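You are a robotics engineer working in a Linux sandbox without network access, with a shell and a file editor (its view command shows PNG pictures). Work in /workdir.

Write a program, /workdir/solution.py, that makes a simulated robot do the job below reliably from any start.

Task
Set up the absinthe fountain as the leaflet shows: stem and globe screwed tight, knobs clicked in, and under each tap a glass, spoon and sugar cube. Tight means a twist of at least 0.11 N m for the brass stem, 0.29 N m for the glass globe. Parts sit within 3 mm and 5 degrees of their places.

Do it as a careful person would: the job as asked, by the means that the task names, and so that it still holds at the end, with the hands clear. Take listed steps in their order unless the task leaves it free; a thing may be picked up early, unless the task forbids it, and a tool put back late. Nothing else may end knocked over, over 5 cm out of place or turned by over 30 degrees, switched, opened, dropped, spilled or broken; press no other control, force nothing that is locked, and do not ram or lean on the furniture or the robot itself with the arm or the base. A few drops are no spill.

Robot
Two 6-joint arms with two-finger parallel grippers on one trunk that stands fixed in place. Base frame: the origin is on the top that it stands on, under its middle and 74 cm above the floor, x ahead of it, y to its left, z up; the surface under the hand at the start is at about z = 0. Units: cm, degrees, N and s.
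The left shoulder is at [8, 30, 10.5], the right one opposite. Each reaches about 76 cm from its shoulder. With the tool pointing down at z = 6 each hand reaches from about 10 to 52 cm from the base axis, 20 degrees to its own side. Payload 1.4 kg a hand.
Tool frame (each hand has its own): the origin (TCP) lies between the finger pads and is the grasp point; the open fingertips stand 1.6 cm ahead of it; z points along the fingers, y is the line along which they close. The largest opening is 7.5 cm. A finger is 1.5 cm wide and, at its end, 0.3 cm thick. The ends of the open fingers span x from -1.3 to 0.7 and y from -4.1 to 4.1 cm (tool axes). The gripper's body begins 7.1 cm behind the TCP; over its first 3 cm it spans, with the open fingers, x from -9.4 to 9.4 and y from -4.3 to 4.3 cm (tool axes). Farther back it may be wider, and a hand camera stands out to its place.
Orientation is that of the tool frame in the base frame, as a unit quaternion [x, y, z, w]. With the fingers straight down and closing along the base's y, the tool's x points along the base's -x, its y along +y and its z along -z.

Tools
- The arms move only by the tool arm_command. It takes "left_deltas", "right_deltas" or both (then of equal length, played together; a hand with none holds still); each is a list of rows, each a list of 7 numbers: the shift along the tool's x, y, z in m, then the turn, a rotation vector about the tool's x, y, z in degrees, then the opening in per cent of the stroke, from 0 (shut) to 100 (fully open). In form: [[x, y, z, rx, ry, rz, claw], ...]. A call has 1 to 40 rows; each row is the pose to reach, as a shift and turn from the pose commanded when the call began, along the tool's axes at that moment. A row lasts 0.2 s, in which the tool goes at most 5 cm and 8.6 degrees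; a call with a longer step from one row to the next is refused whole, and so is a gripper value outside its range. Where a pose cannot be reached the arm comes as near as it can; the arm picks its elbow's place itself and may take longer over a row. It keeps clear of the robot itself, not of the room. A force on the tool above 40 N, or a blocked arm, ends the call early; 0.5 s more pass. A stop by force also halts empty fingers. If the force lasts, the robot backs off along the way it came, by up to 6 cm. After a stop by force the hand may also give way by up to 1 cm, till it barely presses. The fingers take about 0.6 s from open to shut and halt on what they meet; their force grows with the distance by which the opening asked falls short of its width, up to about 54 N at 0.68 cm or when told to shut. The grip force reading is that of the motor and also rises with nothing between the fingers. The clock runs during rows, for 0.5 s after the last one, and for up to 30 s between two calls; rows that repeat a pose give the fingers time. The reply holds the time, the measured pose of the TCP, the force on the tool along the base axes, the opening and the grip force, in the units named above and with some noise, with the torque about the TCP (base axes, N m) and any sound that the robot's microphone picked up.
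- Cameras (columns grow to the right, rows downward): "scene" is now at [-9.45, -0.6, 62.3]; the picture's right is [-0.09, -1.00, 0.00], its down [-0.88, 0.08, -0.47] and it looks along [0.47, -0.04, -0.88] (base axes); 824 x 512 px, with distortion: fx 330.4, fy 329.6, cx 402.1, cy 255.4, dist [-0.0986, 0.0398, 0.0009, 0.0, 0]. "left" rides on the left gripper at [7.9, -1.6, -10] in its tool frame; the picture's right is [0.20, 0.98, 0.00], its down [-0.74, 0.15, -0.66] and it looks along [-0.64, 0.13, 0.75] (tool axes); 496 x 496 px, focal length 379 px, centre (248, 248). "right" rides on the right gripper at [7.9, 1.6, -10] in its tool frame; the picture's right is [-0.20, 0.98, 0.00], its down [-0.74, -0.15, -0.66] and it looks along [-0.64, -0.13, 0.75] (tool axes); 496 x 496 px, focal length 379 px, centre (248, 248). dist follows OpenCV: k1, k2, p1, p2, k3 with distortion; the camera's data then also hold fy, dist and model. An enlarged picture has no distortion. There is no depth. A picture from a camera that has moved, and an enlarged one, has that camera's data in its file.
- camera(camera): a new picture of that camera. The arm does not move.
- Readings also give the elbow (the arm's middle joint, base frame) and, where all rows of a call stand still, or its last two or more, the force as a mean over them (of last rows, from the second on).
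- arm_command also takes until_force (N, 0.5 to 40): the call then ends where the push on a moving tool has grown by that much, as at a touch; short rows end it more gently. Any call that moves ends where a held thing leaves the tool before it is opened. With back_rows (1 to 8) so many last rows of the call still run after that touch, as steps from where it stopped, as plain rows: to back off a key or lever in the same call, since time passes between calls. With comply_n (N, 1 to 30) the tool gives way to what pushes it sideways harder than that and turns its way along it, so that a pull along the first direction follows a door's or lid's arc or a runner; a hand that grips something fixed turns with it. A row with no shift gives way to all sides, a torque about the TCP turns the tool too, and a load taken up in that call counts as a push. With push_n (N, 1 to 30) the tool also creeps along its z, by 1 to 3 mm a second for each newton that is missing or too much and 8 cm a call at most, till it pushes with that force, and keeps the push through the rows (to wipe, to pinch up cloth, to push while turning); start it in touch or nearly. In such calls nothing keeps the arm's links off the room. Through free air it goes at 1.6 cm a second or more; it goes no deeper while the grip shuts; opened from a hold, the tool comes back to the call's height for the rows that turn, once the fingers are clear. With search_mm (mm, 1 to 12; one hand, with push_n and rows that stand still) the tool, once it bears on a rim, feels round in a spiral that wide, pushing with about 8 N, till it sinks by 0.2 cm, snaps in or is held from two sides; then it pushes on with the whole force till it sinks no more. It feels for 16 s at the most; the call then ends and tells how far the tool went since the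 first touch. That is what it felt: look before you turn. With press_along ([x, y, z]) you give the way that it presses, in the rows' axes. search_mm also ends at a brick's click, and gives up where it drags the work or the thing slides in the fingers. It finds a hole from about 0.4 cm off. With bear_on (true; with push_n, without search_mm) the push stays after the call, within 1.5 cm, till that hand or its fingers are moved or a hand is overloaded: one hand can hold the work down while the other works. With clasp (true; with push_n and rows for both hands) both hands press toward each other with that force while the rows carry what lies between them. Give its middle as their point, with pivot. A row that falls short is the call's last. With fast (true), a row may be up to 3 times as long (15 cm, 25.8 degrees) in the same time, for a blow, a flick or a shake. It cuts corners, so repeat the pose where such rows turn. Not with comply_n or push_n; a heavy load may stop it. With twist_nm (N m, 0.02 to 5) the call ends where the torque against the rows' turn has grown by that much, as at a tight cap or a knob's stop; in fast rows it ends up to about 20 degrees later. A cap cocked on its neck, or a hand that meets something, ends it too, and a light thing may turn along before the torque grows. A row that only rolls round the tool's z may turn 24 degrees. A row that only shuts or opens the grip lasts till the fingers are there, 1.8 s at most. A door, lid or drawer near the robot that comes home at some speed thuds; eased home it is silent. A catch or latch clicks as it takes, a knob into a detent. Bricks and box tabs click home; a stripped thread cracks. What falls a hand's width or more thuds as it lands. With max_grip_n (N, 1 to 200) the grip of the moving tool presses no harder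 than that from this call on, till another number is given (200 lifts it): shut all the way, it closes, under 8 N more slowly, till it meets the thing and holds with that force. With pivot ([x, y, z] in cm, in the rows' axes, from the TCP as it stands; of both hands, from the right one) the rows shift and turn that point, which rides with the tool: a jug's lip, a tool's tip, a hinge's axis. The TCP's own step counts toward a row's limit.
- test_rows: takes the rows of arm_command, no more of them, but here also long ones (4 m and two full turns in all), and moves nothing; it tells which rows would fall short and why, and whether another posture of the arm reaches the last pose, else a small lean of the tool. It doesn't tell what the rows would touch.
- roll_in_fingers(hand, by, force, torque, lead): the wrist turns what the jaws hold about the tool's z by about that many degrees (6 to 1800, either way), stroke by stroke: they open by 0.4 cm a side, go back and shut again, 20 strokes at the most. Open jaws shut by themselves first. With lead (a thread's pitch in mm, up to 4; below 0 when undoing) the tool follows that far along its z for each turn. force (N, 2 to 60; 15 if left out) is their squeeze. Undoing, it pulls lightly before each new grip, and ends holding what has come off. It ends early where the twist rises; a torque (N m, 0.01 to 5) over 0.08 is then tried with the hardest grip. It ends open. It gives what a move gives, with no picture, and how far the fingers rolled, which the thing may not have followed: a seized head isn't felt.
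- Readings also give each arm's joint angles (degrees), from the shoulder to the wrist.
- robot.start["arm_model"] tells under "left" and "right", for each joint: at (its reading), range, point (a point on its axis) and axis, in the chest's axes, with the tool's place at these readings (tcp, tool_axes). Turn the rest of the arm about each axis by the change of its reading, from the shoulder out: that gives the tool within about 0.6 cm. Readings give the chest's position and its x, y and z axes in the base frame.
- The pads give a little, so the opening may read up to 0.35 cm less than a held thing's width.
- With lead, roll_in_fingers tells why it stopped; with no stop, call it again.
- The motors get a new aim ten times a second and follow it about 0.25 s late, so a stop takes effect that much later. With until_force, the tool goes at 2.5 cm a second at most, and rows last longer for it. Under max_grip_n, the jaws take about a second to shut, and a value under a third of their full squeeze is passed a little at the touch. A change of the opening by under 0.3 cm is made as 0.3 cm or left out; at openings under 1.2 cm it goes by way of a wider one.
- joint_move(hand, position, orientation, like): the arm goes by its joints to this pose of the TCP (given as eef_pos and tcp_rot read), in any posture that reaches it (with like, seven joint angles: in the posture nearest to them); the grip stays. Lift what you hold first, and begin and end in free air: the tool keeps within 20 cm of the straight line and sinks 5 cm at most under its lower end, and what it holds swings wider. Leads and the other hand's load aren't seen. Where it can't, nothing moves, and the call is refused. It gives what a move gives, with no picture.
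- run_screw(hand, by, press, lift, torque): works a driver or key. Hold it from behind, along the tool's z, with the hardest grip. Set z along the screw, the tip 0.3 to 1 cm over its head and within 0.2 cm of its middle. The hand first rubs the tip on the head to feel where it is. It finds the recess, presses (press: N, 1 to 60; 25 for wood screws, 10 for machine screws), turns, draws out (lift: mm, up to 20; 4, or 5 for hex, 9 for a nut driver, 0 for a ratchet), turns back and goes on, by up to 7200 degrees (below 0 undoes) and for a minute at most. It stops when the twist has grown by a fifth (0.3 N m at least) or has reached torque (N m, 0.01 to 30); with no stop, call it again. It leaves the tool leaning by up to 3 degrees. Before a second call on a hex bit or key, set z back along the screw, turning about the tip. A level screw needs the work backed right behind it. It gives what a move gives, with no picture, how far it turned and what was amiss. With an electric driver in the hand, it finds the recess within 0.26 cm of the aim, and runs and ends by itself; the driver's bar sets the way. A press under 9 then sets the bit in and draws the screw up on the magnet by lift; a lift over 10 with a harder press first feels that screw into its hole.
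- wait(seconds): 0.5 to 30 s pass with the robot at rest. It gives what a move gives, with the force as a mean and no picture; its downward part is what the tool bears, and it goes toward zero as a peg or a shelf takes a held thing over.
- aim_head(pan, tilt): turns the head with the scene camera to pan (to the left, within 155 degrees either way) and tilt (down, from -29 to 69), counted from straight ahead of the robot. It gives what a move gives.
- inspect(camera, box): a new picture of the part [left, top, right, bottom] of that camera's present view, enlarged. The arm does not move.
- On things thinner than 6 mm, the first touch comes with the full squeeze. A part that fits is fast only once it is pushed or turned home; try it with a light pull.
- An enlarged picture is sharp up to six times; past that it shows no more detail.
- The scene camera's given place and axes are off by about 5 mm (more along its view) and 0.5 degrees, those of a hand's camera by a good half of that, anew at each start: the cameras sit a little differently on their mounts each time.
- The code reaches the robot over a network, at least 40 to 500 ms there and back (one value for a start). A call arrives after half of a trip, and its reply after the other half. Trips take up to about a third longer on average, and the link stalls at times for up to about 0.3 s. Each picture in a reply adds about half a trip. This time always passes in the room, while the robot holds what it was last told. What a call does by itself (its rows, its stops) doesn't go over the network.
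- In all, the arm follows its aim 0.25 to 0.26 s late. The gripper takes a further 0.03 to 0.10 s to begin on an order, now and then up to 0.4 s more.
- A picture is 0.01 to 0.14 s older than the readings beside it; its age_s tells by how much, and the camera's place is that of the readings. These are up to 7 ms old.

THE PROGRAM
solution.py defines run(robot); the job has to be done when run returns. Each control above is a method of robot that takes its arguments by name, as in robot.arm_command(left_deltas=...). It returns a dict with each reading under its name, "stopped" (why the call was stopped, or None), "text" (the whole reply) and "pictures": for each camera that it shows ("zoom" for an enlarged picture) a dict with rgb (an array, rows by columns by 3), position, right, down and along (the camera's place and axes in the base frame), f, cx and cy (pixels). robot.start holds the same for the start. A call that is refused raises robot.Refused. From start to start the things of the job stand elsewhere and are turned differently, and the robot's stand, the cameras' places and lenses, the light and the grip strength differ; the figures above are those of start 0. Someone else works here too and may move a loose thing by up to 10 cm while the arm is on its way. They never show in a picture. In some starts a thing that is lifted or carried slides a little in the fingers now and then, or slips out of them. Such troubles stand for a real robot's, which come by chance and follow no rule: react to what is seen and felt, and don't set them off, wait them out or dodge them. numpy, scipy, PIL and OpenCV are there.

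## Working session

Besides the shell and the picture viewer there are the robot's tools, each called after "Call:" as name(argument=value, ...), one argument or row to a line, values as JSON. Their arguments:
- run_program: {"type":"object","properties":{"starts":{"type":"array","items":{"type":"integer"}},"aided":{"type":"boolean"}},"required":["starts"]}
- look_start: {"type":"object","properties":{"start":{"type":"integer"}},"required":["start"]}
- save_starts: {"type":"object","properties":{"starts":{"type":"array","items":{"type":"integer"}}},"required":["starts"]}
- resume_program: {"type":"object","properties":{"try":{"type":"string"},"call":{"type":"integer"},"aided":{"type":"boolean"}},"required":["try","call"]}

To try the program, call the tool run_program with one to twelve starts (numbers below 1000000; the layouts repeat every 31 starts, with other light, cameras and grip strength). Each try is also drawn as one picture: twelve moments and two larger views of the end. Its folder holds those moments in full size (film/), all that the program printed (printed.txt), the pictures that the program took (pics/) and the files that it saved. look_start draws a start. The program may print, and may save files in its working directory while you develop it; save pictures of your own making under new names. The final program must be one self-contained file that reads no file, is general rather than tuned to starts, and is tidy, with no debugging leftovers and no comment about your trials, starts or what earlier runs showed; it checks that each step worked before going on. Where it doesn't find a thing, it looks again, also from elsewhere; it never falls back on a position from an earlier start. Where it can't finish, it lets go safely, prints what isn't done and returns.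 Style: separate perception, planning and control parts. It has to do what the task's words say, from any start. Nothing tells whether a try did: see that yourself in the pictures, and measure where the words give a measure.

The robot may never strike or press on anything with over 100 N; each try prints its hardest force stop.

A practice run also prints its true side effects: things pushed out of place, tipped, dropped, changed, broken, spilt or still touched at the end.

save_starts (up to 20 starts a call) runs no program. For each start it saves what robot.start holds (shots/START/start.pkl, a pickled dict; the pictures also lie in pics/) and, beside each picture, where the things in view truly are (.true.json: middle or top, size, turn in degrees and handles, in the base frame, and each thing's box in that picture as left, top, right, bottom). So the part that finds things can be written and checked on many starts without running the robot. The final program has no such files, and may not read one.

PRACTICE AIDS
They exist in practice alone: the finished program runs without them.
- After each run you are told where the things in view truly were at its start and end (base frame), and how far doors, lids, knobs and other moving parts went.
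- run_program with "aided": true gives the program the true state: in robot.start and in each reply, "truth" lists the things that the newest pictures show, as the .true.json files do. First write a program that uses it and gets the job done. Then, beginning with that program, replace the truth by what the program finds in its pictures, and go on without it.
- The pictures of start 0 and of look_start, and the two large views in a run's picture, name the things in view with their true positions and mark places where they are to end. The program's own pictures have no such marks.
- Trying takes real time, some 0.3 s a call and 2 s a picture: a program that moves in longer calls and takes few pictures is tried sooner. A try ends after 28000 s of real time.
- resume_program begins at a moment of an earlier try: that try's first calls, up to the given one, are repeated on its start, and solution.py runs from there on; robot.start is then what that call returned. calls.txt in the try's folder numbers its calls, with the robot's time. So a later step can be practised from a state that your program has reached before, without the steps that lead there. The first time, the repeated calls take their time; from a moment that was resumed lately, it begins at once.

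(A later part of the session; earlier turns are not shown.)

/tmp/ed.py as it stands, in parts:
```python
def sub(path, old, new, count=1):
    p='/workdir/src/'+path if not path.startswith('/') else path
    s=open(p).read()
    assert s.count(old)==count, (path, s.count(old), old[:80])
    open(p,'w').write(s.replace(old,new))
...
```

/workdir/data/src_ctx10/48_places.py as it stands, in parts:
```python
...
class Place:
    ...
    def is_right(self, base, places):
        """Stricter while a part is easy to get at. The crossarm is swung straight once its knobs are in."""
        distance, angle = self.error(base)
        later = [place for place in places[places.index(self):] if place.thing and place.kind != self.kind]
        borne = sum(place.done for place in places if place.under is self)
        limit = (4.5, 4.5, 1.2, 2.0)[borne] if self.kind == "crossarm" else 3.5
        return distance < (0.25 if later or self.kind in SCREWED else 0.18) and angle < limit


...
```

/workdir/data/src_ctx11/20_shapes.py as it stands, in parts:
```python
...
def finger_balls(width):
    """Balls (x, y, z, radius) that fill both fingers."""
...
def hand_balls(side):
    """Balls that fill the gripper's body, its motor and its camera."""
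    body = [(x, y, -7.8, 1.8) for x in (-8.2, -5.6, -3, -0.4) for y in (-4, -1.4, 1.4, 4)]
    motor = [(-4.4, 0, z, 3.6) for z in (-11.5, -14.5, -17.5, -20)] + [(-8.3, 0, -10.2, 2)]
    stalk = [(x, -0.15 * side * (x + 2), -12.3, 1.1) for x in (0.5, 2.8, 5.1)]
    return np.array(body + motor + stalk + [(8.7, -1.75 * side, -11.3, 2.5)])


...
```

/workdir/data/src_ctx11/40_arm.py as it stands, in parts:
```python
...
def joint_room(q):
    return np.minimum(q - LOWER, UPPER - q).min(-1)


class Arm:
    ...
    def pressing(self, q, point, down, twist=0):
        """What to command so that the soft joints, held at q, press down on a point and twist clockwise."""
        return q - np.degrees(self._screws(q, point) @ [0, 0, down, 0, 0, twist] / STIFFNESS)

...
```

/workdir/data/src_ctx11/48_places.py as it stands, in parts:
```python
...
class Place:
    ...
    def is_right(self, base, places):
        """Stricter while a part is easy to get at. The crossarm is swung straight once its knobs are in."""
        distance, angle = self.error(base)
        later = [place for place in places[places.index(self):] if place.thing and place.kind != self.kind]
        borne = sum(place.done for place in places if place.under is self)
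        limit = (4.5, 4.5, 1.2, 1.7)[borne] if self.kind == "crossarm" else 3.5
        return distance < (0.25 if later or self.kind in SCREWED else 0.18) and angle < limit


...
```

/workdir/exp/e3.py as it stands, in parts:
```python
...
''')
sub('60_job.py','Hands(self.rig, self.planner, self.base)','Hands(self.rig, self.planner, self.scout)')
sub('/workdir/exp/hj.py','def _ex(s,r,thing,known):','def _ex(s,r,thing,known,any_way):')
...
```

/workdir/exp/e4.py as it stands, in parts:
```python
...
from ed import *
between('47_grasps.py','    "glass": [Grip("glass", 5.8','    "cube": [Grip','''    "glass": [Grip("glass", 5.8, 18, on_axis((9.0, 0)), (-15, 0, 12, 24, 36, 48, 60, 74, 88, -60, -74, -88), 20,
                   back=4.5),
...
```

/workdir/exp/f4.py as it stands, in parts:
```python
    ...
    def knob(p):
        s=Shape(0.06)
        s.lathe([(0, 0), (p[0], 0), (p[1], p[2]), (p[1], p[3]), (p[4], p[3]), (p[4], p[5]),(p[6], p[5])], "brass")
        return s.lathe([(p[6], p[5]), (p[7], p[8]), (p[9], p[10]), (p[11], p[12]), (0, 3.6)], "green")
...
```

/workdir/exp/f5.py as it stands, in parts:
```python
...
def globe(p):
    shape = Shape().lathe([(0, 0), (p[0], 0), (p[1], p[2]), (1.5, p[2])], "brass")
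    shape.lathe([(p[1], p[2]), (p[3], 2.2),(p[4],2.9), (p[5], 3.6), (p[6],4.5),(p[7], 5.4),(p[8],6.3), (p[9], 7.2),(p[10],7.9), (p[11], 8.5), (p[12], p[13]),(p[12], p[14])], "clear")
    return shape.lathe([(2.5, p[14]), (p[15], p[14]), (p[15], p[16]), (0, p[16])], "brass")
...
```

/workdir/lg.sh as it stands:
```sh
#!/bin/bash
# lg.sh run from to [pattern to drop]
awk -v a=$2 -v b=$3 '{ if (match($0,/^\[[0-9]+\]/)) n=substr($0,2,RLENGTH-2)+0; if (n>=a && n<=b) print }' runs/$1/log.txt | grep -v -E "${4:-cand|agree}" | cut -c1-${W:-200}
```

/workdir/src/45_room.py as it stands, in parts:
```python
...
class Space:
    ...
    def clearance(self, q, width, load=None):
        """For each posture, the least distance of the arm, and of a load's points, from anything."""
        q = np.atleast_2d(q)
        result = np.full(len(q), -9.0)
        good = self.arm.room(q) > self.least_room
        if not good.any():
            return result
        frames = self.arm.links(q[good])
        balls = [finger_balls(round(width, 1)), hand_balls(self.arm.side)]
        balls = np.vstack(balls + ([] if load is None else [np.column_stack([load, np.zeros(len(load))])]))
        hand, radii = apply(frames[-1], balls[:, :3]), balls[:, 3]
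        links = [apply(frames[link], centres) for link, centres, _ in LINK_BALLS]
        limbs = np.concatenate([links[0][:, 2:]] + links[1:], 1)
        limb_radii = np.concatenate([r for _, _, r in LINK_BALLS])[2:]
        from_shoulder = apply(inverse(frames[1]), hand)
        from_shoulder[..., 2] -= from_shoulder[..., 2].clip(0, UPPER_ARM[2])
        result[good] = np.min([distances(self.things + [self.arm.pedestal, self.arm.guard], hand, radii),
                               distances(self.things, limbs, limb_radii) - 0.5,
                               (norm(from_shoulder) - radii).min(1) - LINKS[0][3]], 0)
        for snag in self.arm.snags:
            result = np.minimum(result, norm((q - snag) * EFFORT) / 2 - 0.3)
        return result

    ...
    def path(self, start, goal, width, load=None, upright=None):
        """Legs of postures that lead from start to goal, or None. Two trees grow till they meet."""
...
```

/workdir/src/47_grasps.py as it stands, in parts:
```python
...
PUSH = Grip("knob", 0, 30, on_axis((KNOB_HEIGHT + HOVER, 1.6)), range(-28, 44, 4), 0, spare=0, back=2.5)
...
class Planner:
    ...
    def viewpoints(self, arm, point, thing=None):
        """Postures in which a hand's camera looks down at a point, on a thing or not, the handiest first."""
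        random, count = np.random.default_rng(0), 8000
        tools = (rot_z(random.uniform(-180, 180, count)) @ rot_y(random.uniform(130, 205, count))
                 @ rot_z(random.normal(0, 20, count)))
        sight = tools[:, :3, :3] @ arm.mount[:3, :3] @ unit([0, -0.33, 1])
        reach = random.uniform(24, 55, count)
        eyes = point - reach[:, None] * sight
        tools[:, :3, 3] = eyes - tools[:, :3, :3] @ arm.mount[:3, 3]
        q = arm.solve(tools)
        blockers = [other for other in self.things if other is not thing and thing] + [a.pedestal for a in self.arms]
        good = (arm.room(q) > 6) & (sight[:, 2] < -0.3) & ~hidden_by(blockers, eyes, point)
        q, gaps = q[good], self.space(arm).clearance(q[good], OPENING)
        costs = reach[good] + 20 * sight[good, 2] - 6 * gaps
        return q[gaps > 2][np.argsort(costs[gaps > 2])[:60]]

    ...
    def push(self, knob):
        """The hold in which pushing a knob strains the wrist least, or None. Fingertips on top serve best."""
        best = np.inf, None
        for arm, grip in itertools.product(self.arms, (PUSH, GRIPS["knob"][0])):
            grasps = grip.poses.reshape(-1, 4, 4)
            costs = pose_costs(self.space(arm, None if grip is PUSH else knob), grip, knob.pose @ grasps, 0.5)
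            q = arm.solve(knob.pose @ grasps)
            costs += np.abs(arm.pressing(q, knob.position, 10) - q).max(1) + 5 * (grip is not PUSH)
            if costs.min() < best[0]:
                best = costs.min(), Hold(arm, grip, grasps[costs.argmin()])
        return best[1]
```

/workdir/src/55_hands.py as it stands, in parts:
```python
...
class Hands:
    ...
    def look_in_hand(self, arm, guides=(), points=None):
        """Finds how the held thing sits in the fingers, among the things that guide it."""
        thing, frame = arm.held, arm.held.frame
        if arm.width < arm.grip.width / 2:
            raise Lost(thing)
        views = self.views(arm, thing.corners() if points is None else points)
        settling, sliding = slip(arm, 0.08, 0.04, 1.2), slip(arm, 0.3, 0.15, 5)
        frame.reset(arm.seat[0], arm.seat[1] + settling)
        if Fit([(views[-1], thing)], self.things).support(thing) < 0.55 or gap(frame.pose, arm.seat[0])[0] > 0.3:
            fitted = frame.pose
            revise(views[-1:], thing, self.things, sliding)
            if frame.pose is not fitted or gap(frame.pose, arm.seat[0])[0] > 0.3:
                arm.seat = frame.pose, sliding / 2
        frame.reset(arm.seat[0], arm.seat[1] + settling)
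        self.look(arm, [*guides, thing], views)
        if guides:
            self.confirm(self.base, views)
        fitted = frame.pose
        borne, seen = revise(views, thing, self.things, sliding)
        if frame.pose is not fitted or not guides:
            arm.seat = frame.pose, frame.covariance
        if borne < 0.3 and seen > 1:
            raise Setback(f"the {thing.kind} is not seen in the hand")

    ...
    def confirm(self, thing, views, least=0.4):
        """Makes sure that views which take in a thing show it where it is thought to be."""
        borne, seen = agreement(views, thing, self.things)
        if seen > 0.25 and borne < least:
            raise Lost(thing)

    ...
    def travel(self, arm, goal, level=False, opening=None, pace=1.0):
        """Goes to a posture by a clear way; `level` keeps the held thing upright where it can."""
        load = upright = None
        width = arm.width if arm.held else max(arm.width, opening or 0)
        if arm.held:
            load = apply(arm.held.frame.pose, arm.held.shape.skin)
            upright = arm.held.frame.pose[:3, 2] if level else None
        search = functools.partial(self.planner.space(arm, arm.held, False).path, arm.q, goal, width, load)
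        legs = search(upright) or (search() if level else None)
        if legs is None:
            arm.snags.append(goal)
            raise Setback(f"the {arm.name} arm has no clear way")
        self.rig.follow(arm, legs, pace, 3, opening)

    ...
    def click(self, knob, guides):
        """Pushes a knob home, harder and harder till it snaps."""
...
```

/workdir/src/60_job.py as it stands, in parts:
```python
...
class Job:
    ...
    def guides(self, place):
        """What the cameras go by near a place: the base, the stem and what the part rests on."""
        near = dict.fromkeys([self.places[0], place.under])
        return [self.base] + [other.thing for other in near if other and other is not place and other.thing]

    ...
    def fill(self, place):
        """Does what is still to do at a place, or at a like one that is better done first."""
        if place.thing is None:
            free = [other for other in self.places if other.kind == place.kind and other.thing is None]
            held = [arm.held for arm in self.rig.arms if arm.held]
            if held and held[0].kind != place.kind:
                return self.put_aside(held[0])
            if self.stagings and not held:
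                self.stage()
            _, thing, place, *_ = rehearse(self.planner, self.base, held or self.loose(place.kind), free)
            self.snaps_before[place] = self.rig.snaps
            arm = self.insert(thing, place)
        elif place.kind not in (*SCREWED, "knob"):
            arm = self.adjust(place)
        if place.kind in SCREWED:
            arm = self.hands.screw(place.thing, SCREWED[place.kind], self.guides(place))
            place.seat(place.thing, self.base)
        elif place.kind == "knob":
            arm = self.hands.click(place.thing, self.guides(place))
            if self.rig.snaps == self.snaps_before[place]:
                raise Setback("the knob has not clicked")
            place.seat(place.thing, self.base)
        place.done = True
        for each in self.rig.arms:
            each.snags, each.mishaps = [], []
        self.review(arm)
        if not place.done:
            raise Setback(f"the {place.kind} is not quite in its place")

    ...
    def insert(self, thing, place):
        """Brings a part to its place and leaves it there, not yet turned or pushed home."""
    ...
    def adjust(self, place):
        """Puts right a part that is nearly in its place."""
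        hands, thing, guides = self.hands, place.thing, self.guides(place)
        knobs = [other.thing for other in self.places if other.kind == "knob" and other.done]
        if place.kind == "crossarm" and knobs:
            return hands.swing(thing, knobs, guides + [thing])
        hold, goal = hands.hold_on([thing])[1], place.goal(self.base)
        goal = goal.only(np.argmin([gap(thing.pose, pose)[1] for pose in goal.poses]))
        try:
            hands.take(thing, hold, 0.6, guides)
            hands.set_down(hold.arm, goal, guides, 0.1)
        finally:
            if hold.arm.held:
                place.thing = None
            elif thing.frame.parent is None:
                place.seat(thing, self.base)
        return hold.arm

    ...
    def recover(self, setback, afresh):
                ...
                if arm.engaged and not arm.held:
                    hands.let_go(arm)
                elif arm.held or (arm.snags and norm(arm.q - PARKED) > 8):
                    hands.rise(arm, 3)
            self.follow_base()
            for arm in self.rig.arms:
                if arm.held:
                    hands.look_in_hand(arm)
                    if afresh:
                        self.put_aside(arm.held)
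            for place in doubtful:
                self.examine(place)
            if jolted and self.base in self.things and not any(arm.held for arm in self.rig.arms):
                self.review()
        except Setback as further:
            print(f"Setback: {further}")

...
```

```bash
cd /workdir; cp -r src data/src_ctx12; cat exp/ed.py; cat > /tmp/e1.py <<'E'
import sys; sys.path.insert(0,'exp'); from ed import *
sub('src/45_room.py','''        """For each posture, the least distance of the arm, and of a load's points, from anything."""''','''        """For each posture, the least distance of the arm, at one or more openings, and of a load from anything."""''')
sub('src/45_room.py','''[finger_balls(round(width, 1)), hand_balls(self.arm.side)]''','''[finger_balls(each) for each in np.unique(np.round(width, 1))] + [hand_balls(self.arm.side)]''')
sub('src/55_hands.py','''        width = arm.width if arm.held else max(arm.width, opening or 0)
''','''        widths = np.linspace(arm.width, arm.width if opening is None else opening, 3)
''')
sub('src/55_hands.py','''.path, arm.q, goal, width, load)''','''.path, arm.q, goal, widths, load)''')
E
python /tmp/e1.py; W=200 ./lg.sh 056_start23 597 790 'cand|agree|revise|fit' | head -150
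```

```text
def sub(path, old, new, count=1):
    p='/workdir/src/'+path if not path.startswith('/') else path
    s=open(p).read()
    assert s.count(old)==count, (path, s.count(old), old[:80])
    open(p,'w').write(s.replace(old,new))
def between(path, a, b, new):
    p='/workdir/src/'+path if not path.startswith('/') else path
    s=open(p).read()
    assert s.count(a)==1, (path,s.count(a),a)
    i=s.index(a); j=s.index(b,i+1) if b else len(s)
    open(p,'w').write(s[:i]+new+s[j:])
[597]
        REVIEW
        stem [0.   0.02 0.15]0.1
        glass [-0.02  0.01 -0.  ]0.0
        glass [-0.03 -0.09 -0.01]0.2
        spoon [-0.08 -0.09  0.03]0.6
        spoon [-0.03 -0.04  0.06]0.3
        cube [0.08 0.03 0.  ]1.3
        cube [-0.01 -0.17  0.01]1.4
        crossarm [-0.03  0.02  0.04]0.6
        knob [-0.04 -0.05  0.04]0.0
[597] == PLACE knob cpu 275
[599] park left
[599] take knob[ 31.3 -41.3   0.9] right tilt 90 at [-1.3  0.   1.8]
[599] reach knob[ 31.3 -41.3   0.9] right tilt 90 at [-1.3  0.   1.8] 
[608]    width 3.53
[611] carry right goal[ 33.1 -18.6   0.9]
[613] set_down right goal[ 33.1 -18.6   0.9]
[613] line_up right goal[ 33.1 -18.6   0.9] 0.70  0.40
[622] lower right goal[ 33.1 -18.6   0.9] 0.03
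[624] let_go right 
[628] park right
[629] take knob[ 34.  -17.    0.9] left tilt 62 at [-0.9  0.   3.2]
[629] reach knob[ 34.  -17.    0.9] left tilt 62 at [-0.9  0.   3.2] 
[636]    width 1.65
[640] carry left goal[ 21.8 -25.7  17.3]
[642] line_up left goal[ 21.8 -25.7  17.3] 1.70  0.05
[690] lower left goal[ 21.7 -25.7  17.4] 1.20
[695] lower left goal[ 21.7 -25.7  17.4] 0.70
[700] lower left goal[ 21.7 -25.7  17.4] 0.20
[702] let_go left
[704] click knob[ 21.7 -25.7  19.3] 
[704] park right
[704] reach knob[ 21.7 -25.7  19.3] left tilt 70 at [ 0.8 -0.9  3.1] 
[712]    width 1.62
[713]       ease F [-2.6, 2.0, 5.6] M [-0.07, -0.04, 0.05] tcp [ 22.5  -24.8   20.04] yaw -36.0
[714]       ease F [0.8, -2.8, 12.7] M [-0.07, 0.0, 0.08] tcp [ 22.48 -24.78  19.85] yaw -35.9
[715] stopped: stopped in row 3 (left hand): the arm was blocked; the commanded pose is now the measured one
[715] NOTE ['heard: snap']
[715]   ^ at fill>click>ease>rows
[715] SETBACK the left arm met something
[715] let_go left
[718]
        REVIEW
        stem [-0.01  0.02  0.05]0.2
        glass [-0.04 -0.01 -0.  ]0.0
        glass [-0.05 -0.1  -0.01]0.1
        spoon [-0.05 -0.08  0.03]0.7
        spoon [-0.08 -0.06  0.07]0.3
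        cube [0.06 0.01 0.  ]1.8
        cube [-0.05 -0.17  0.01]0.8
        crossarm [-0.05  0.03  0.18]1.3
        knob! [-0.04 -0.13  0.22]0.0
        knob [-0.05  0.19  0.19]0.0
[718] == PLACE knob cpu 297
[718] click knob[ 22.  -25.6  19.3] 
[718] park right
[718] reach knob[ 22.  -25.6  19.3] left tilt 54 at [0.9 0.5 3.5] 
[724]    width 1.65
[725]       ease F [-0.2, -2.2, 9.2] M [0.03, -0.12, 0.04] tcp [ 21.07 -24.92  20.34] yaw 45.6
[726]       ease F [-0.6, -0.9, 12.5] M [0.01, -0.18, 0.04] tcp [ 21.03 -24.83  20.17] yaw 45.4
[727]       ease F [-0.1, -2.9, 16.8] M [0.01, -0.23, 0.01] tcp [ 20.94 -24.75  20.04] yaw 45.2
[728] stopped: stopped in row 4 (left hand): the arm was blocked; the commanded pose is now the measured one
[728]   ^ at fill>click>ease>rows
[728] SETBACK the left arm met something
[728] let_go left
[731]
        REVIEW
        stem [-0.01  0.03 -0.12]0.2
        glass [-0.04  0.   -0.  ]0.0
        glass [-0.08 -0.11 -0.01]0.2
        spoon [-0.05 -0.08  0.03]0.7
        spoon [-0.08 -0.09  0.07]0.3
        cube [0.06 0.01 0.  ]1.8
        cube [-0.05 -0.19  0.01]0.4
        crossarm [-0.04  0.03  0.11]3.2
        knob! [-0.03  0.46  0.1 ]0.0
        knob [-0.06 -0.39  0.11]0.0
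[731] == PLACE knob cpu 301
[731] click knob[ 21.4 -25.7  19.1] 
[731] park right
[731] reach knob[ 21.4 -25.7  19.1] left tilt 86 at [ 0.8 -1.   2.8] 
[738]    width 1.62
[739]       ease F [-1.2, 1.9, 6.6] M [0.02, 0.05, -0.01] tcp [ 22.29 -24.77  19.69] yaw -37.6
[740]       ease F [-0.1, -0.1, 10.5] M [-0.04, 0.06, 0.06] tcp [ 22.25 -24.75  19.54] yaw -37.6
[741]       ease F [0.3, -0.1, 14.9] M [-0.09, 0.0, 0.06] tcp [ 22.19 -24.76  19.3 ] yaw -37.8
[742] stopped: stopped in row 4 (left hand): the arm was blocked; the commanded pose is now the measured one
[742]   ^ at fill>click>ease>rows
[742] SETBACK the left arm met something
[742] let_go left
[745]
        REVIEW
        stem [-0.01  0.05  0.03]0.3
        glass [-0.05  0.01 -0.  ]0.0
        glass [-0.07 -0.09 -0.01]0.2
        spoon [-0.05 -0.06  0.03]0.7
        spoon [-0.07 -0.05  0.07]0.3
        cube [ 0.   -0.01  0.  ]2.8
        cube [-0.06 -0.18  0.02]0.8
        crossarm [-0.03  0.02  0.21]1.9
        knob! [-0.03  0.27  0.23]0.0
        knob [-0.04 -0.23  0.24]0.0
[745] == PLACE knob cpu 305
[745] click knob[ 21.5 -25.7  19.3] 
[745] park right
[745] reach knob[ 21.5 -25.7  19.3] left tilt 98 at [ 0.8 -1.   2.5] 
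[755]    width 1.62
[756]       ease F [0.2, -0.2, 7.3] M [0.05, 0.03, -0.02] tcp [ 22.1  -24.68  19.32] yaw -37.8
[757]       ease F [-0.3, 1.0, 10.8] M [0.02, 0.0, -0.04] tcp [ 21.98 -24.65  19.18] yaw -38.2
[758]       ease F [-0.1, 0.0, 12.5] M [-0.14, 0.01, 0.01] tcp [ 21.93 -24.64  18.99] yaw -38.3
[759]       ease F [0.2, -1.8, 17.9] M [-0.12, 0.01, -0.06] tcp [ 21.85 -24.63  18.82] yaw -38.6
[760] stopped: stopped in row 3 (left hand): the arm was blocked; the commanded pose is now the measured one
[760]   ^ at fill>click>ease>rows
[760] SETBACK the left arm met something
[760] let_go left
[763] examine crossarm
[763] close_views crossarm[ 19.9 -18.5  17.8] 
[763] park left
[764]   -> True [0.07 2.96] None
[764] examine knob
[764] close_views knob[ 22.1 -25.6  19.1] 
[764] park right
[770]   -> False [0.01 0.01] None
[770] examine knob
[770] close_views knob[ 17.  -11.5  19.1] 
[770] park right
[776]   -> True [0.03 0.03] None
[776]
        REVIEW
        stem [-0.03  0.02  0.04]0.3
        glass [-0.05  0.01  0.  ]0.1
        glass [-0.07 -0.09 -0.  ]0.2
        spoon [-0.05 -0.05  0.03]0.8
        spoon [-0.05 -0.01  0.07]0.3
        cube [0.03 0.05 0.01]0.2
        cube [-0.03 -0.11  0.02]0.8
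        crossarm [-0.03  0.04  0.03]8.0
        knob! [ 0.06 -1.01  0.06]0.0
        knob [-0.1   1.08  0.05]0.0
[776] == PLACE knob cpu 316
[776] click knob[ 22.8 -25.3  19.1] 
[776] park left
[777] reach knob[ 22.8 -25.3  19.1] right tilt 32 at [0.3 0.8 5.5] 
[784]       ease F [0.4, -0.5, 6.5] M [-0.01, -0.12, 0.03] tcp [ 21.47 -25.48  21.85] yaw 93.4
[785]       ease F [-0.8, 0.9, 11.4] M [0.01, -0.1, -0.01] tcp [ 21.37 -25.6   21.72] yaw 93.5
[786]       ease F [-0.7, 0.4, 13.5] M [0.06, -0.2, -0.04] tcp [ 21.27 -25.61  21.66] yaw 93.5
[787]       ease F [-0.6, -1.7, 17.5] M [0.1, -0.25, 0.05] tcp [ 21.22 -25.63  21.54] yaw 93.7
[788] NOTE ['right hand out of reach, approached as far as the arm can: row 1 (row 1: joint 4 at its end (1 is at the shoulder); short by 0.6 cm and 2.0 degrees)']
[788]   ^ at fill>click>ease>rows
[788] SETBACK the right arm fell shortTraceback (most recent call last):
  File "/tmp/e1.py", line 2, in <module>
    sub('src/45_room.py','''        """For each posture, the least distance of the arm, and of a load's points, from anything."""''','''        """For each posture, the least distance of the arm, at one or more openings, and of a load from anything."""''')
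    ~~~^^^^^^^^^^^^^^^^^^^^^^^^^^^^^^^^^^^^^^^^^^^^^^^^^^^^^^^^^^^^^^^^^^^^^^^^^^^^^^^^^^^^^^^^^^^^^^^^^^^^^^^^^^^^^^^^^^^^^^^^^^^^^^^^^^^^^^^^^^^^^^^^^^^^^^^^^^^^^^^^^^^^^^^^^^^^^^^^^^^^^^^^^^^^^^^^^^^^^^^^^^^^^^^^^^^^^^^^^^^^^^^^^^^^^^^^^^^^^^^^^^^^^^^^^
  File "/workdir/exp/ed.py", line 3, in sub
    s=open(p).read()
      ~~~~^^^
FileNotFoundError: [Errno 2] No such file or directory: '/workdir/src/src/45_room.py'
```

```bash
cd /workdir; sed -i "s#'src/#'#" /tmp/e1.py; python /tmp/e1.py; W=200 ./lg.sh 056_start23 788 1300 'cand|agree|revise|fit|ease|glass|spoon|cube|stem|park|REVIEW' | awk 'NF>1' | head -150
```

```text
[788] NOTE ['right hand out of reach, approached as far as the arm can: row 1 (row 1: joint 4 at its end (1 is at the shoulder); short by 0.6 cm and 2.0 degrees)']
[788] SETBACK the right arm fell short
[789] let_go right
[792] examine crossarm
[792] close_views crossarm[ 19.9 -18.4  17.9] 
[792]   -> False [ 0.12 15.18] None
        crossarm! [-0.03  0.03  0.11]15.2
        knob! [ 0.22 -1.92  0.18]0.0
        knob [-0.3   2.01  0.09]0.0
[792] == PLACE crossarm cpu 320
[792] swing crossarm[ 19.9 -18.4  17.9]  
[793] reach knob[ 16.1 -11.9  19.1] left tilt 62 at [ 0.9 -0.3  3.2] 
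[821] let_go left
[831]   -> True [0.09 1.1 ] None
        crossarm [-0.03  0.02  0.03]0.5
        knob! [-0.04 -0.01  0.04]0.0
        knob [-0.04  0.07  0.08]0.0
[831] == PLACE knob cpu 331
[831] click knob[ 21.8 -25.6  19.1] 
[831] reach knob[ 21.8 -25.6  19.1] left tilt 70 at [ 0.8 -0.9  3.1] 
[840]    width 1.62
[844] stopped: stopped in row 3 (left hand): the arm was blocked; the commanded pose is now the measured one
[844] SETBACK the left arm met something
[844] let_go left
        crossarm [-0.03  0.02  0.07]1.1
        knob! [-0.05 -0.11  0.08]0.0
        knob [-0.03  0.16  0.1 ]0.0
[847] == PLACE knob cpu 335
[847] click knob[ 21.9 -25.6  19.1] 
[847] reach knob[ 21.9 -25.6  19.1] left tilt 54 at [0.9 0.5 3.5] 
[854]    width 1.62
[857] stopped: stopped in row 4 (left hand): the arm was blocked; the commanded pose is now the measured one
[857] SETBACK the left arm met something
[857] let_go left
        crossarm [-0.04  0.02  0.02]2.5
        knob! [-0.04  0.35  0.01]0.0
        knob [-0.05 -0.29 -0.06]0.0
[860] == PLACE knob cpu 338
[860] click knob[ 21.5 -25.7  19.1] 
[860] reach knob[ 21.5 -25.7  19.1] left tilt 86 at [ 0.8 -1.   2.8] 
[870]    width 1.62
[874] stopped: stopped in row 4 (left hand): the arm was blocked; the commanded pose is now the measured one
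[874] SETBACK the left arm met something
[874] let_go left
        crossarm [-0.02  0.01  0.18]0.6
        knob! [-0.03  0.09  0.22]0.0
        knob [-0.02 -0.05  0.21]0.0
[877] == PLACE globe cpu 342
[879] take globe[34.8  4.1  5.6] left tilt 60 at [-0.4  0.2 10.8]
[879] reach globe[34.8  4.1  5.6] left tilt 60 at [-0.4  0.2 10.8] 
[885]    width 5.18
[889] carry left goal[ 19.9 -18.3  19.6]
[890] line_up left goal[ 19.9 -18.3  19.6] 1.15 
[918] feel_in left goal[ 19.9 -18.3  19.5] 0.75 0.25
[921] let_go left
[923] screw globe[ 19.9 -18.3  25. ] 0.50 
[923] reach globe[ 19.9 -18.3  25. ] left tilt 64 at [ 0.2  0.1 10.6] 
[933]    width 5.18
[937]    width 5.18
[941]    width 5.18
[945]    width 5.18
[949]    width 5.18
[953]    width 5.15
[957]    width 5.15
[961]    width 5.15
[965]    width 5.1
[969]    width 5.07
[973]    width 5.04
[977]    width 5.04
[981]    width 5.04
[985]    width 5.07
[989]    width 5.1
[993]    width 5.07
[997]    width 5.1
[1001]    width 5.1
[1005]    width 5.1
[1006] stopped: stopped in row 7 (left hand): the torque grew by the amount asked; the commanded pose is now the measured one
[1009]    width 5.12
[1009] tighten globe[ 19.9 -18.4  25.2] left tilt 64 at [ 0.2  0.1 10.6]  0.50
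[1026] let_go left
[1030] examine crossarm
[1030] close_views crossarm[ 19.9 -18.4  17.8] 
[1031]   -> False [0.07 1.46] None
        crossarm! [-0.03  0.03  0.05]1.5
        knob! [-0.04 -0.16  0.09]0.0
        knob [-0.04  0.22  0.1 ]0.0
        globe [ 0.   -0.01  0.09]0.0
[1031] == PLACE crossarm cpu 359
[1031] swing crossarm[ 19.9 -18.4  17.8]  
[1031] reach knob[ 17.8 -11.2  19.1] left tilt 62 at [ 0.9 -0.   3.2] 
[1076] let_go left
[1080] examine crossarm
[1080] close_views crossarm[ 19.9 -18.4  17.8] 
[1081]   -> False [0.06 1.32] None
        crossarm! [-0.02  0.05  0.01]1.3
        knob! [-0.03 -0.13  0.08]0.0
        knob [-0.03  0.22  0.07]0.0
        globe [-0.01 -0.    0.05]0.1
[1081]   ^ at fill
[1081] SETBACK the crossarm is not quite in its place
[1081] == PLACE crossarm cpu 368
[1081] swing crossarm[ 19.9 -18.4  17.8]  
[1081] reach knob[ 17.8 -11.2  19.1] left tilt 62 at [ 0.9 -0.   3.2] 
[1125] let_go left
[1129] examine crossarm
[1129] close_views crossarm[ 19.8 -18.4  17.8] 
[1130]   -> False [0.06 1.24] None
        crossarm! [-0.01  0.06  0.01]1.2
        knob! [-0.03 -0.1   0.1 ]0.0
        knob [-0.03  0.21  0.11]0.0
        globe [-0.01 -0.    0.06]0.1
[1130]   ^ at fill
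[1130] SETBACK the crossarm is not quite in its place
[1130] == PLACE crossarm cpu 377
[1130] swing crossarm[ 19.8 -18.4  17.8]  
[1130] reach knob[ 17.8 -11.2  19.2] left tilt 62 at [ 0.9 -0.   3.2] 
[1171] let_go left
[1175] examine crossarm
[1175] close_views crossarm[ 19.8 -18.4  17.8] 
[1176]   -> True [0.07 1.18] None
        crossarm [-0.02  0.07  0.01]1.2
        knob! [-0.03 -0.09  0.1 ]0.0
        knob [-0.03  0.21  0.14]0.0
        globe [-0.02  0.    0.07]0.2
[1176] == PLACE lid cpu 386
[1176] take lid[40.8 19.9  1.9] left tilt 56 at [-0.9  0.5  4. ]
[1176] reach lid[40.8 19.9  1.9] left tilt 56 at [-0.9  0.5  4. ] 
[1184]    width 1.43
[1188] carry left goal[ 19.9 -18.4  29.8]
[1189] line_up left goal[ 19.9 -18.4  30.1] 1.10 
[1212] lower left goal[ 20.  -18.5  30.1] 0.10
[1217] let_go left
        crossarm [-0.02  0.07  0.17]1.2
        knob! [-0.03 -0.09  0.24]0.0
        knob [-0.04  0.22  0.16]0.0
        globe [-0.03  0.    0.1 ]0.2
        lid [-0.08 -0.02  0.13]0.3
[1221] == PLACE None cpu 396
        crossarm [-0.02  0.07  0.11]1.2
        knob! [-0.02 -0.1   0.13]0.1
        knob [-0.03  0.22  0.14]0.0
        globe [-0.03  0.    0.15]0.2
        lid [-0.07  0.02  0.17]0.8
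```

```bash
cd /workdir; W=260 ./lg.sh 056_start23 1031 1081 'cand|agree|glass \[|spoon \[|cube \[|park|REVIEW' | awk 'NF>1' | head -60; R=runs/056_start23; ls $R/fits | awk '$1>="1031" && $1<="1081"' | tr '\n' ' '
```

```text
[1031]     revise crossarm 0.00 seen 0.00  
[1031]   -> False [0.07 1.46] None
        stem [-0.03  0.03  0.04]0.3
        crossarm! [-0.03  0.03  0.05]1.5
        knob! [-0.04 -0.16  0.09]0.0
        knob [-0.04  0.22  0.1 ]0.0
        globe [ 0.   -0.01  0.09]0.0
[1031] == PLACE crossarm cpu 359
[1031] swing crossarm[ 19.9 -18.4  17.8]  
[1031] reach knob[ 17.8 -11.2  19.1] left tilt 62 at [ 0.9 -0.   3.2] 
[1034]    fit 0.8s base 0.82/0.00 mv 0.00,0.0; stem 0.65/0.80 mv 0.04,0.0; crossarm 0.76/0.56 mv 0.05,0.5; knob 0.72/0.72 mv 0.03,0.5; tool [-0.04  0.17 -0.04  0.19 -0.25  0.33]
[1043]    fit 0.5s base 0.82/0.00 mv 0.00,0.0; stem 0.63/0.85 mv 0.02,0.0; crossarm 0.67/0.60 mv 0.02,0.7; tool [-0.05  0.01 -0.03  0.15  0.25  0.37]
[1050]    fit 0.5s base 0.81/0.00 mv 0.00,0.0; stem 0.60/0.86 mv 0.01,0.0; crossarm 0.68/0.65 mv 0.01,1.8; tool [-0.02 -0.14 -0.05  0.27  0.17  0.18]
[1057]    fit 0.5s base 0.80/0.00 mv 0.00,0.0; stem 0.60/0.84 mv 0.01,0.0; crossarm 0.70/0.62 mv 0.02,1.8; tool [ 0.02 -0.21 -0.05  0.25  0.04  0.3 ]
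[1064]    fit 0.5s base 0.80/0.00 mv 0.00,0.0; stem 0.62/0.84 mv 0.01,0.0; crossarm 0.69/0.64 mv 0.02,1.3; tool [-0.03 -0.21 -0.02  0.06  0.21 -0.07]
[1071]    fit 0.5s base 0.80/0.00 mv 0.00,0.0; stem 0.62/0.84 mv 0.01,0.0; crossarm 0.69/0.63 mv 0.02,1.3; tool [ 0.01 -0.16 -0.05  0.37  0.18  0.32]
[1076] let_go left
[1080]    fit 2.5s base 0.76/0.00 mv 0.03,0.1; stem 0.59/0.86 mv 0.03,0.1; glass 0.54/0.61 mv 0.03,0.1; glass 0.64/0.00 mv 0.07,0.1; spoon 0.74/0.51 mv 0.03,0.1; spoon 0.79/0.00 mv 0.04,0.1; cube 0.61/0.00 mv 0.03,0.2; cube 0.65/0.00 mv 0.04,0.2; crossarm 0.67
[1080]     revise stem 0.67 seen 0.74 MOVED 0.00,0.0 
[1080]     revise glass 0.56 seen 0.98 MOVED 0.00,0.0 
[1080]     revise glass 0.65 seen 0.78 MOVED 0.00,0.0 
[1080]     revise spoon 0.62 seen 1.02 MOVED 0.01,0.0 
[1080]     revise spoon 0.79 seen 0.75 MOVED 0.06,0.1 
[1080]     revise cube 0.63 seen 0.94 MOVED 0.05,0.1 
[1080]     revise cube 0.65 seen 0.97 MOVED 0.07,0.3 
[1080]     revise crossarm 0.60 seen 1.09 MOVED 0.02,0.1 
[1080]     revise knob 0.68 seen 0.51 MOVED 0.02,0.1 
[1080]     revise knob 0.70 seen 1.64 MOVED 0.02,0.1 
[1080]     revise globe 0.56 seen 1.63 MOVED 0.03,0.1 
[1080] examine crossarm
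[1080] close_views crossarm[ 19.9 -18.4  17.8] 
[1081]     revise crossarm 0.00 seen 0.00  
[1081]   -> False [0.06 1.32] None
        stem [-0.04  0.01 -0.06]0.3
        crossarm! [-0.02  0.05  0.01]1.3
        knob! [-0.03 -0.13  0.08]0.0
        knob [-0.03  0.22  0.07]0.0
        globe [-0.01 -0.    0.05]0.1
[1081]   ^ at fill
[1081] SETBACK the crossarm is not quite in its place
[1081] == PLACE crossarm cpu 368
[1081] swing crossarm[ 19.9 -18.4  17.8]  
[1081] reach knob[ 17.8 -11.2  19.1] left tilt 62 at [ 0.9 -0.   3.2] 
1034.jpg 1043.jpg 1050.jpg 1057.jpg 1064.jpg 1071.jpg 1080.jpg 
```

```bash
cd /workdir; for d in runs/04[4-9]_* runs/05*_*; do [ -f $d/log.txt ] && awk -v d=$d '/^        crossarm/{c=$0; sub(/^ *crossarm!? *\[[^]]*\]/,"",c); if(!g) b=c; else a=a" | "c} /tighten globe/{g=1} /\] swing/{s=s (g?" SWING-after":" swing")} END{if(g) print d, "before", b, "after", a, s}' $d/log.txt; done | cut -c1-220
```

```text
runs/046_start0 before 0.1 TRUE [ 0.    0.   -0.05]0.0t0 after  | 0.2 TRUE [ 0.05  0.08 -0.05]0.0t0 | 0.2 TRUE [ 0.05  0.08 -0.05]0.0t0 | 0.2 TRUE [ 0.05  0.08 -0.05]0.0t0 
runs/046_start1 before 0.7 TRUE [-0.    0.   -0.05]0.0t0 after  | 0.9 TRUE [-0.    0.   -0.05]0.0t0 | 1.0 TRUE [-0.    0.   -0.05]0.0t0 | 1.0 TRUE [-0.    0.   -0.05]0.0t0  swing
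runs/046_start2 before 0.6 TRUE [-0.1  -0.01 -0.05]1.0t0 after  | 0.8 TRUE [-0.1  -0.01 -0.05]1.0t0 | 0.8 TRUE [-0.1  -0.01 -0.05]1.0t0 | 0.9 TRUE [-0.1  -0.01 -0.05]1.0t0 
runs/046_start4 before 0.9 TRUE [-0.03 -0.1  -0.05]1.0t0 after  | 0.7 TRUE [ 0.03  0.1  -0.05]1.0t0 | 0.6 TRUE [ 0.03  0.1  -0.05]1.0t0 | 0.7 TRUE [ 0.03  0.1  -0.05]1.0t0  swing
runs/046_start5 before 0.6 TRUE [-0.    0.   -0.05]-1.0t0 after  | 0.6 TRUE [-0.    0.   -0.05]1.0t0 | 0.6 TRUE [-0.    0.   -0.05]1.0t0 | 0.6 TRUE [-0.    0.   -0.05]1.0t0  swing
runs/047_start10 before 0.9 TRUE [-0.1   0.01 -0.05]1.0t0 after  | 1.3 TRUE [-0.09  0.11 -0.05]1.0t0 | 1.4 TRUE [-0.09  0.11 -0.05]1.0t0 | 1.4 TRUE [-0.09  0.11 -0.05]1.0t0  swing
runs/047_start8 before 1.1 TRUE [-0.   -0.   -0.05]1.0t0 after  | 1.2 TRUE [-0.   -0.   -0.05]1.0t0 | 1.1 TRUE [-0.   -0.   -0.05]1.0t0 | 1.1 TRUE [-0.   -0.   -0.05]1.0t0 
runs/047_start9 before 0.5 TRUE [-0.1   0.   -0.05]0.0t0 after  | 0.4 TRUE [ 0.    0.   -0.05]0.0t0 | 0.4 TRUE [ 0.    0.   -0.05]0.0t0 | 0.4 TRUE [ 0.    0.   -0.05]0.0t0 
runs/049_start10 before 0.2 TRUE [-0.1   0.01 -0.05]1.0t0 after  | 0.8 TRUE [-0.09  0.11 -0.05]1.0t0 | 0.9 TRUE [-0.09  0.11 -0.05]1.0t0 | 0.8 TRUE [-0.09  0.11 -0.05]1.0t0  swing
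runs/049_start11 before 1.0 TRUE [ 0.    0.   -0.05]1.0t0 after  | 1.0 TRUE [ 0.    0.   -0.05]1.0t0 | 1.0 TRUE [ 0.    0.   -0.05]1.0t0 | 0.7 TRUE [ 0.    0.   -0.05]1.0t0 
runs/049_start12 before 0.3 TRUE [ 0.    0.   -0.05]0.0t0 after  | 0.5 TRUE [ 0.1   0.01 -0.05]0.0t0 | 0.5 TRUE [ 0.1   0.01 -0.05]0.0t0 | 0.5 TRUE [ 0.1   0.01 -0.05]0.0t0  swing
runs/049_start3 before 1.1 TRUE [-0.1   0.   -0.05]-1.0t0 after  | 1.3 TRUE [-0.1   0.   -0.05]-1.0t0 | 1.3 TRUE [-0.1   0.   -0.05]-1.0t0 | 1.4 TRUE [-0.1   0.   -0.05]-1.0t0 
runs/049_start7 before 0.5 TRUE [ 0.    0.   -0.05]0.0t0 after  | 0.5 TRUE [ 0.   -0.1  -0.05]0.0t0 | 0.4 TRUE [ 0.   -0.1  -0.05]0.0t0 | 0.5 TRUE [ 0.   -0.1  -0.05]0.0t0  swing
runs/050_start13 before 1.0 TRUE [-0.1  -0.   -0.05]1.0t0 after  | 1.2 TRUE [ 0.   -0.1  -0.05]1.0t0 | 1.2 TRUE [ 0.   -0.1  -0.05]1.0t0 | 0.6 TRUE [ 0.   -0.1  -0.05]1.0t0 | 1.1 TRUE [ 0.   -0.1  -0.05]1.0t0 | 1.0 TRUE 
runs/050_start14 before 1.2 TRUE [ 0.    0.   -0.05]1.0t0 after  | 1.2 TRUE [ 0.    0.   -0.05]1.0t0 | 1.1 TRUE [ 0.    0.   -0.05]1.0t0 | 1.1 TRUE [ 0.    0.   -0.05]1.0t0 
runs/050_start15 before 0.7 TRUE [ 0.    0.   -0.05]-1.0t0 after  | 0.8 TRUE [ 0.    0.   -0.05]-1.0t0 | 0.9 TRUE [ 0.    0.   -0.05]-1.0t0 | 0.8 TRUE [ 0.    0.   -0.05]-1.0t0  swing
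runs/050_start6 before 0.8 TRUE [ 0.1   0.01 -0.05]1.0t0 after  | 0.8 TRUE [ 0.1   0.01 -0.05]1.0t0 | 0.4 TRUE [ 0.1   0.01 -0.05]1.0t0 | 0.5 TRUE [ 0.1   0.01 -0.05]1.0t0 | 0.4 TRUE [ 0.1   0.01 -0.05]1.0t0 
runs/052_start1 before 1.0 TRUE [ 0.1   0.01 -0.05]-1.0t0 after  | 0.9 TRUE [-0.    0.   -0.05]-1.0t0 | 0.7 TRUE [-0.    0.   -0.05]-1.0t0 | 0.7 TRUE [-0.    0.   -0.05]-1.0t0 | 0.7 TRUE [-0.    0.   -0.05]-1.0t0 
runs/052_start2 before 0.9 TRUE [-0.1  -0.01 -0.05]1.0t0 after  | 1.0 TRUE [-0.1  -0.01 -0.05]1.0t0 | 1.0 TRUE [-0.1  -0.01 -0.05]1.0t0 | 1.1 TRUE [-0.1  -0.01 -0.05]1.0t0 | 1.1 TRUE [-0.1  -0.01 -0.05]1.0t0 
runs/054_start16 before 0.7 after  | 0.8 | 0.9 | 0.9 
runs/054_start18 before 0.4 after  | 0.2 | 0.2 | 0.3 
runs/054_start19 before 1.1 after  | 1.2 | 1.3 | 1.2 
runs/054_start20 before 1.2 after  | 1.2 | 1.1 | 1.1 
runs/054_start21 before 1.0 after  | 0.9 | 1.4 | 1.5 
runs/056_start22 before 1.0 after  | 0.8 | 0.7 | 0.7 
runs/056_start23 before 0.6 after  | 1.5 | 1.3 | 1.2 | 1.2 | 1.2 | 1.2  swing SWING-after SWING-after SWING-after
runs/056_start24 before 0.4 after  | 0.4 | 0.5 | 0.5  swing
runs/056_start48 before 0.9 after  | 1.0 | 1.1 | 1.0  swing
```

```bash
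cd /workdir; cat > /tmp/e2.py <<'E'
import sys; sys.path.insert(0,'exp'); from ed import *
sub('55_hands.py','''        if guides:
            self.confirm(self.base, views)
        fitted = frame.pose
''','''        for guide in guides:
            self.confirm(guide, views, 0.4 if guide is self.base else 0.25)
        fitted = frame.pose
''')
sub('60_job.py','''                    if afresh:
''','''                    if afresh or doubtful:
''')
sub('60_job.py','''        if place.thing is None:
            free = [other for other in self.places if other.kind == place.kind and other.thing is None]
''','''        arm = None
        if place.thing is None:
            free = [other for other in self.places if other.kind == place.kind and other.thing is None]
''')
sub('60_job.py','''            arm = self.hands.click(place.thing, self.guides(place))
''','''            if self.rig.snaps == self.snaps_before[place]:
                arm = self.hands.click(place.thing, self.guides(place))
''')
sub('60_job.py','''        if place.kind == "crossarm" and knobs:
''','''        if place.kind == "crossarm" and knobs:
            for other in self.places:
                other.done &= other.kind != "globe"
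''')
sub('60_job.py','''        """Puts right a part that is nearly in its place."""''','''        """Puts right a part that is nearly in its place. Swinging the crossarm may loosen the globe."""''')
sub('48_places.py','(4.5, 4.5, 1.2, 1.7)','(4.5, 4.5, 1.2, 2.0)')
sub('47_grasps.py','''        blockers = [other for other in self.things if other is not thing and thing] + [a.pedestal for a in self.arms]
''','''        blockers = [other for other in self.things if thing and other is not thing and not other.holds(point)]
        blockers += [each.pedestal for each in self.arms]
''')
sub('47_grasps.py','''            costs += np.abs(arm.pressing(q, knob.position, 10) - q).max(1) + 5 * (grip is not PUSH)
''','''            pressing = arm.pressing(q, knob.position, 18)
            costs += np.abs(pressing - q).max(1) / 2 + (-joint_room(pressing)).clip(0) + 5 * (grip is not PUSH)
''')
E
python /tmp/e2.py; sed -n '/^class Thing/,/^def /p' src/*.py | head -60; grep -n "def intrudes" -A10 src/*.py; grep -n "def hidden_by" -A25 src/*.py
```

```text
class Thing:
    """A shape at a frame."""

    def __init__(self, kind, frame, shape=None):
        self.kind, self.frame, self.shape = kind, frame, shape or SHAPES[kind]

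    @property
    def pose(self):
        return self.frame.world

    @property
    def position(self):
        return self.frame.world[:3, 3]

    @property
    def middle(self):
        return apply(self.pose, self.shape.bounds.mean(0))

    def corners(self):
        return apply(self.pose, self.shape.corners)


def level_scatter(thing, spread):
src/35_search.py:120:def intrudes(thing, others, depth):
src/35_search.py-121-    """Whether a thing and another would stick into each other, by this depth or with a good part."""
src/35_search.py-122-    for other in others:
src/35_search.py-123-        apart = norm(other.middle - thing.middle)
src/35_search.py-124-        for a, b in ((thing, other), (other, thing)) if apart < 45 else ():
src/35_search.py-125-            gaps = b.shape.distance(apply(inverse(b.pose) @ a.pose, a.shape.skin))
src/35_search.py-126-            if gaps.min() < -depth or (gaps < -0.1 * depth).mean() > 0.3 or (a.kind == b.kind and apart < 1.4):
src/35_search.py-127-                return True
src/35_search.py-128-    return False
src/35_search.py-129-
src/35_search.py-130-
src/30_vision.py:160:def hidden_by(things, points, eye, through_glass=False):
src/30_vision.py-161-    hidden = np.zeros(len(points), bool)
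src/30_vision.py-162-    for thing in things:
src/30_vision.py-163-        back = inverse(thing.pose)
src/30_vision.py-164-        local, local_eye = apply(back, points), apply(back, eye)
src/30_vision.py-165-        for solid in thing.shape.solids:
src/30_vision.py-166-            if not (through_glass and solid.clear):
src/30_vision.py-167-                hidden |= solid.hides(local, local_eye)
src/30_vision.py-168-    return hidden
src/30_vision.py-169-
src/30_vision.py-170-
src/30_vision.py-171-class Trace:
src/30_vision.py-172-    """The visible outline of one thing in one view, and the picture's edges near it."""
src/30_vision.py-173-
src/30_vision.py-174-    def __init__(self, view, thing, others, limit=260):
src/30_vision.py-175-        self.view, self.thing = view, thing
src/30_vision.py-176-        T, eye = thing.pose, view.frame.world[:3, 3]
src/30_vision.py-177-        rows = thing.shape.outline(apply(inverse(T), eye))
src/30_vision.py-178-        pixels, depth = view.project(apply(T, rows[:, :3]))
src/30_vision.py-179-        whole = max(len(rows), 1)
src/30_vision.py-180-        rows = rows[view.inside(pixels, 3) & (depth > 2)]
src/30_vision.py-181-        in_view, probed = len(rows), np.clip(len(rows), 1, 2 * limit)
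src/30_vision.py-182-        rows = rows[np.linspace(0, in_view - 1, min(in_view, probed)).astype(int)]
src/30_vision.py-183-        rows = rows[~hidden_by([thing], apply(T, rows[:, :3]), eye, True)]
src/30_vision.py-184-        bare = max(len(rows), 1)
src/30_vision.py-185-        blockers = [t for t in others if t is not thing] + view.blockers
```

```bash
cd /workdir; W=200 ./lg.sh 056_start26 0 570 'cand|agree|revise|fit|ease|^   |park|REVIEW|lower|reach|line_up|let_go' | awk 'NF>1' | head -80; ls runs/056_start26/ck
```

```text
[4] == PLACE stem cpu 1
[34] calibrate right
[49] take stem[ 29.5 -35.4   1.5] right tilt 62 at [-0.5  0.   7.1]
[57]    width 2.43
[61] carry right goal[16.4  1.6  4.3]
[62] stopped: stopped in row 8 (right hand): the held thing left the tool; the commanded pose is now the measured one
[62]   ^ at fill>insert>bring>carry>travel>follow>rows
[62] SETBACK the stem is not where it was
[67] == PLACE stem cpu 78
[67] look again ['stem']
[71] measure stem[ 33.1 -30.5   1.5]
[77] still missing []
[83] take stem[ 33.1 -30.4   1.5] right tilt 96 at [-0.5  0.   6.7]
[92]    width 2.43
[96] carry right goal[ 30.1 -24.1   1.6]
[97] set_down right goal[ 30.1 -24.1   1.6]
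[117] take stem[ 26.  -17.    1.5] right tilt 62 at [-0.5  0.   7.1]
[126]    width 2.43
[130] carry right goal[16.4  1.6  4.4]
[140] feel_in right goal[16.4  1.6  4.3] 0.75 0.25
[146] screw stem[16.4  1.6 12.3] 0.30 
[155]    width 2.53
[159]    width 2.53
[163]    width 2.54
[167]    width 2.53
[171]    width 2.53
[175]    width 2.54
[179]    width 2.54
[183]    width 2.54
[187]    width 2.54
[191]    width 2.54
[195]    width 2.54
[199]    width 2.54
[200] stopped: stopped in row 16 (right hand): the torque grew by the amount asked; the commanded pose is now the measured one
[203]    width 2.54
[203] tighten stem[16.4  1.6 12.5] right tilt 52 at [-0.1 -0.2  7. ]  0.30
[232] == PLACE glass cpu 140
[236] take glass[15.3 23.5  5. ] right tilt 36 at [0. 0. 9.]
[246]    width 5.58
[250] carry right goal[13.8 -7.9  2.1]
[264] == PLACE glass cpu 152
[268] calibrate left
[280] take glass[27.5 25.5  5. ] left tilt 24 at [0. 0. 9.]
[287]    width 5.58
[291] carry left goal[19.  11.   2.1]
[310] == PLACE spoon cpu 168
[311] take spoon[ 37.  -18.9   1.7] left tilt 42 at [ 0.  -6.4  0.7]
[321]    width 0.93
[324] carry left goal[19.  11.  12.2]
[338] == PLACE spoon cpu 177
[340] take spoon[ 42.8 -18.4   1.7] right tilt 0 at [ 0.  -6.9  0.9]
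[350]    width 0.9
[354] carry right goal[13.8 -7.9 12.2]
[376] == PLACE cube cpu 186
[378] take cube[41.2 -5.3  1.2] right tilt 12 at [-0.  -0.3  2.4]
[386]    width 1.55
[390] carry right goal[13.8 -7.9 12.4]
[406] == PLACE cube cpu 197
[409] take cube[42.2 -1.   1.2] left tilt 12 at [0.  0.3 2.4]
[412] SETBACK the cube is not where it was
[412] == PLACE cube cpu 198
[412] look again ['cube']
[414] measure cube[41.4 -4.9  1.2]
[421] still missing []
[424] take cube[41.5 -4.9  1.2] left tilt 34 at [0.  0.7 2.2]
[434]    width 1.55
[437] carry left goal[19.  11.  12.4]
[456] == PLACE crossarm cpu 224
[458] take crossarm[ 44.  -49.1   1.5] right tilt 43 at [0.5 0.5 3.3]
[470]    width 3.3
[474] carry right goal[16.4  1.5 16.3]
[490] feel_in right goal[16.4  1.5 16.3] 3.00 0.15
[500] == PLACE knob cpu 233
[502] take knob[ 19.  -17.2   0.9] right tilt 62 at [-0.9  0.   3.2]
[511]    width 1.63
[514] carry right goal[18.3  8.8 17.3]
[541] click knob[18.3  8.8 19.4] 
[551] NOTE ['heard: snap']
[558] == PLACE knob cpu 250
[559]   ^ at fill>insert>bring
0004.pkl
0062x.pkl
0067.pkl
0232.pkl
0264.pkl
0310.pkl
0338.pkl
0376.pkl
0406.pkl
0412.pkl
0412x.pkl
0456.pkl
0500.pkl
0558.pkl
0559.pkl
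0559x.pkl
0560.pkl
0560x.pkl
0561.pkl
0561x.pkl
0562.pkl
0562x.pkl
0563.pkl
0563x.pkl
0564.pkl
0564x.pkl
0565.pkl
0565x.pkl
0566.pkl
0566x.pkl
0567.pkl
0567x.pkl
0568.pkl
0568x.pkl
0569.pkl
0569x.pkl
0570.pkl
0570x.pkl
0571.pkl
0571x.pkl
0572.pkl
0572x.pkl
0573.pkl
0573x.pkl
0574x.pkl
```

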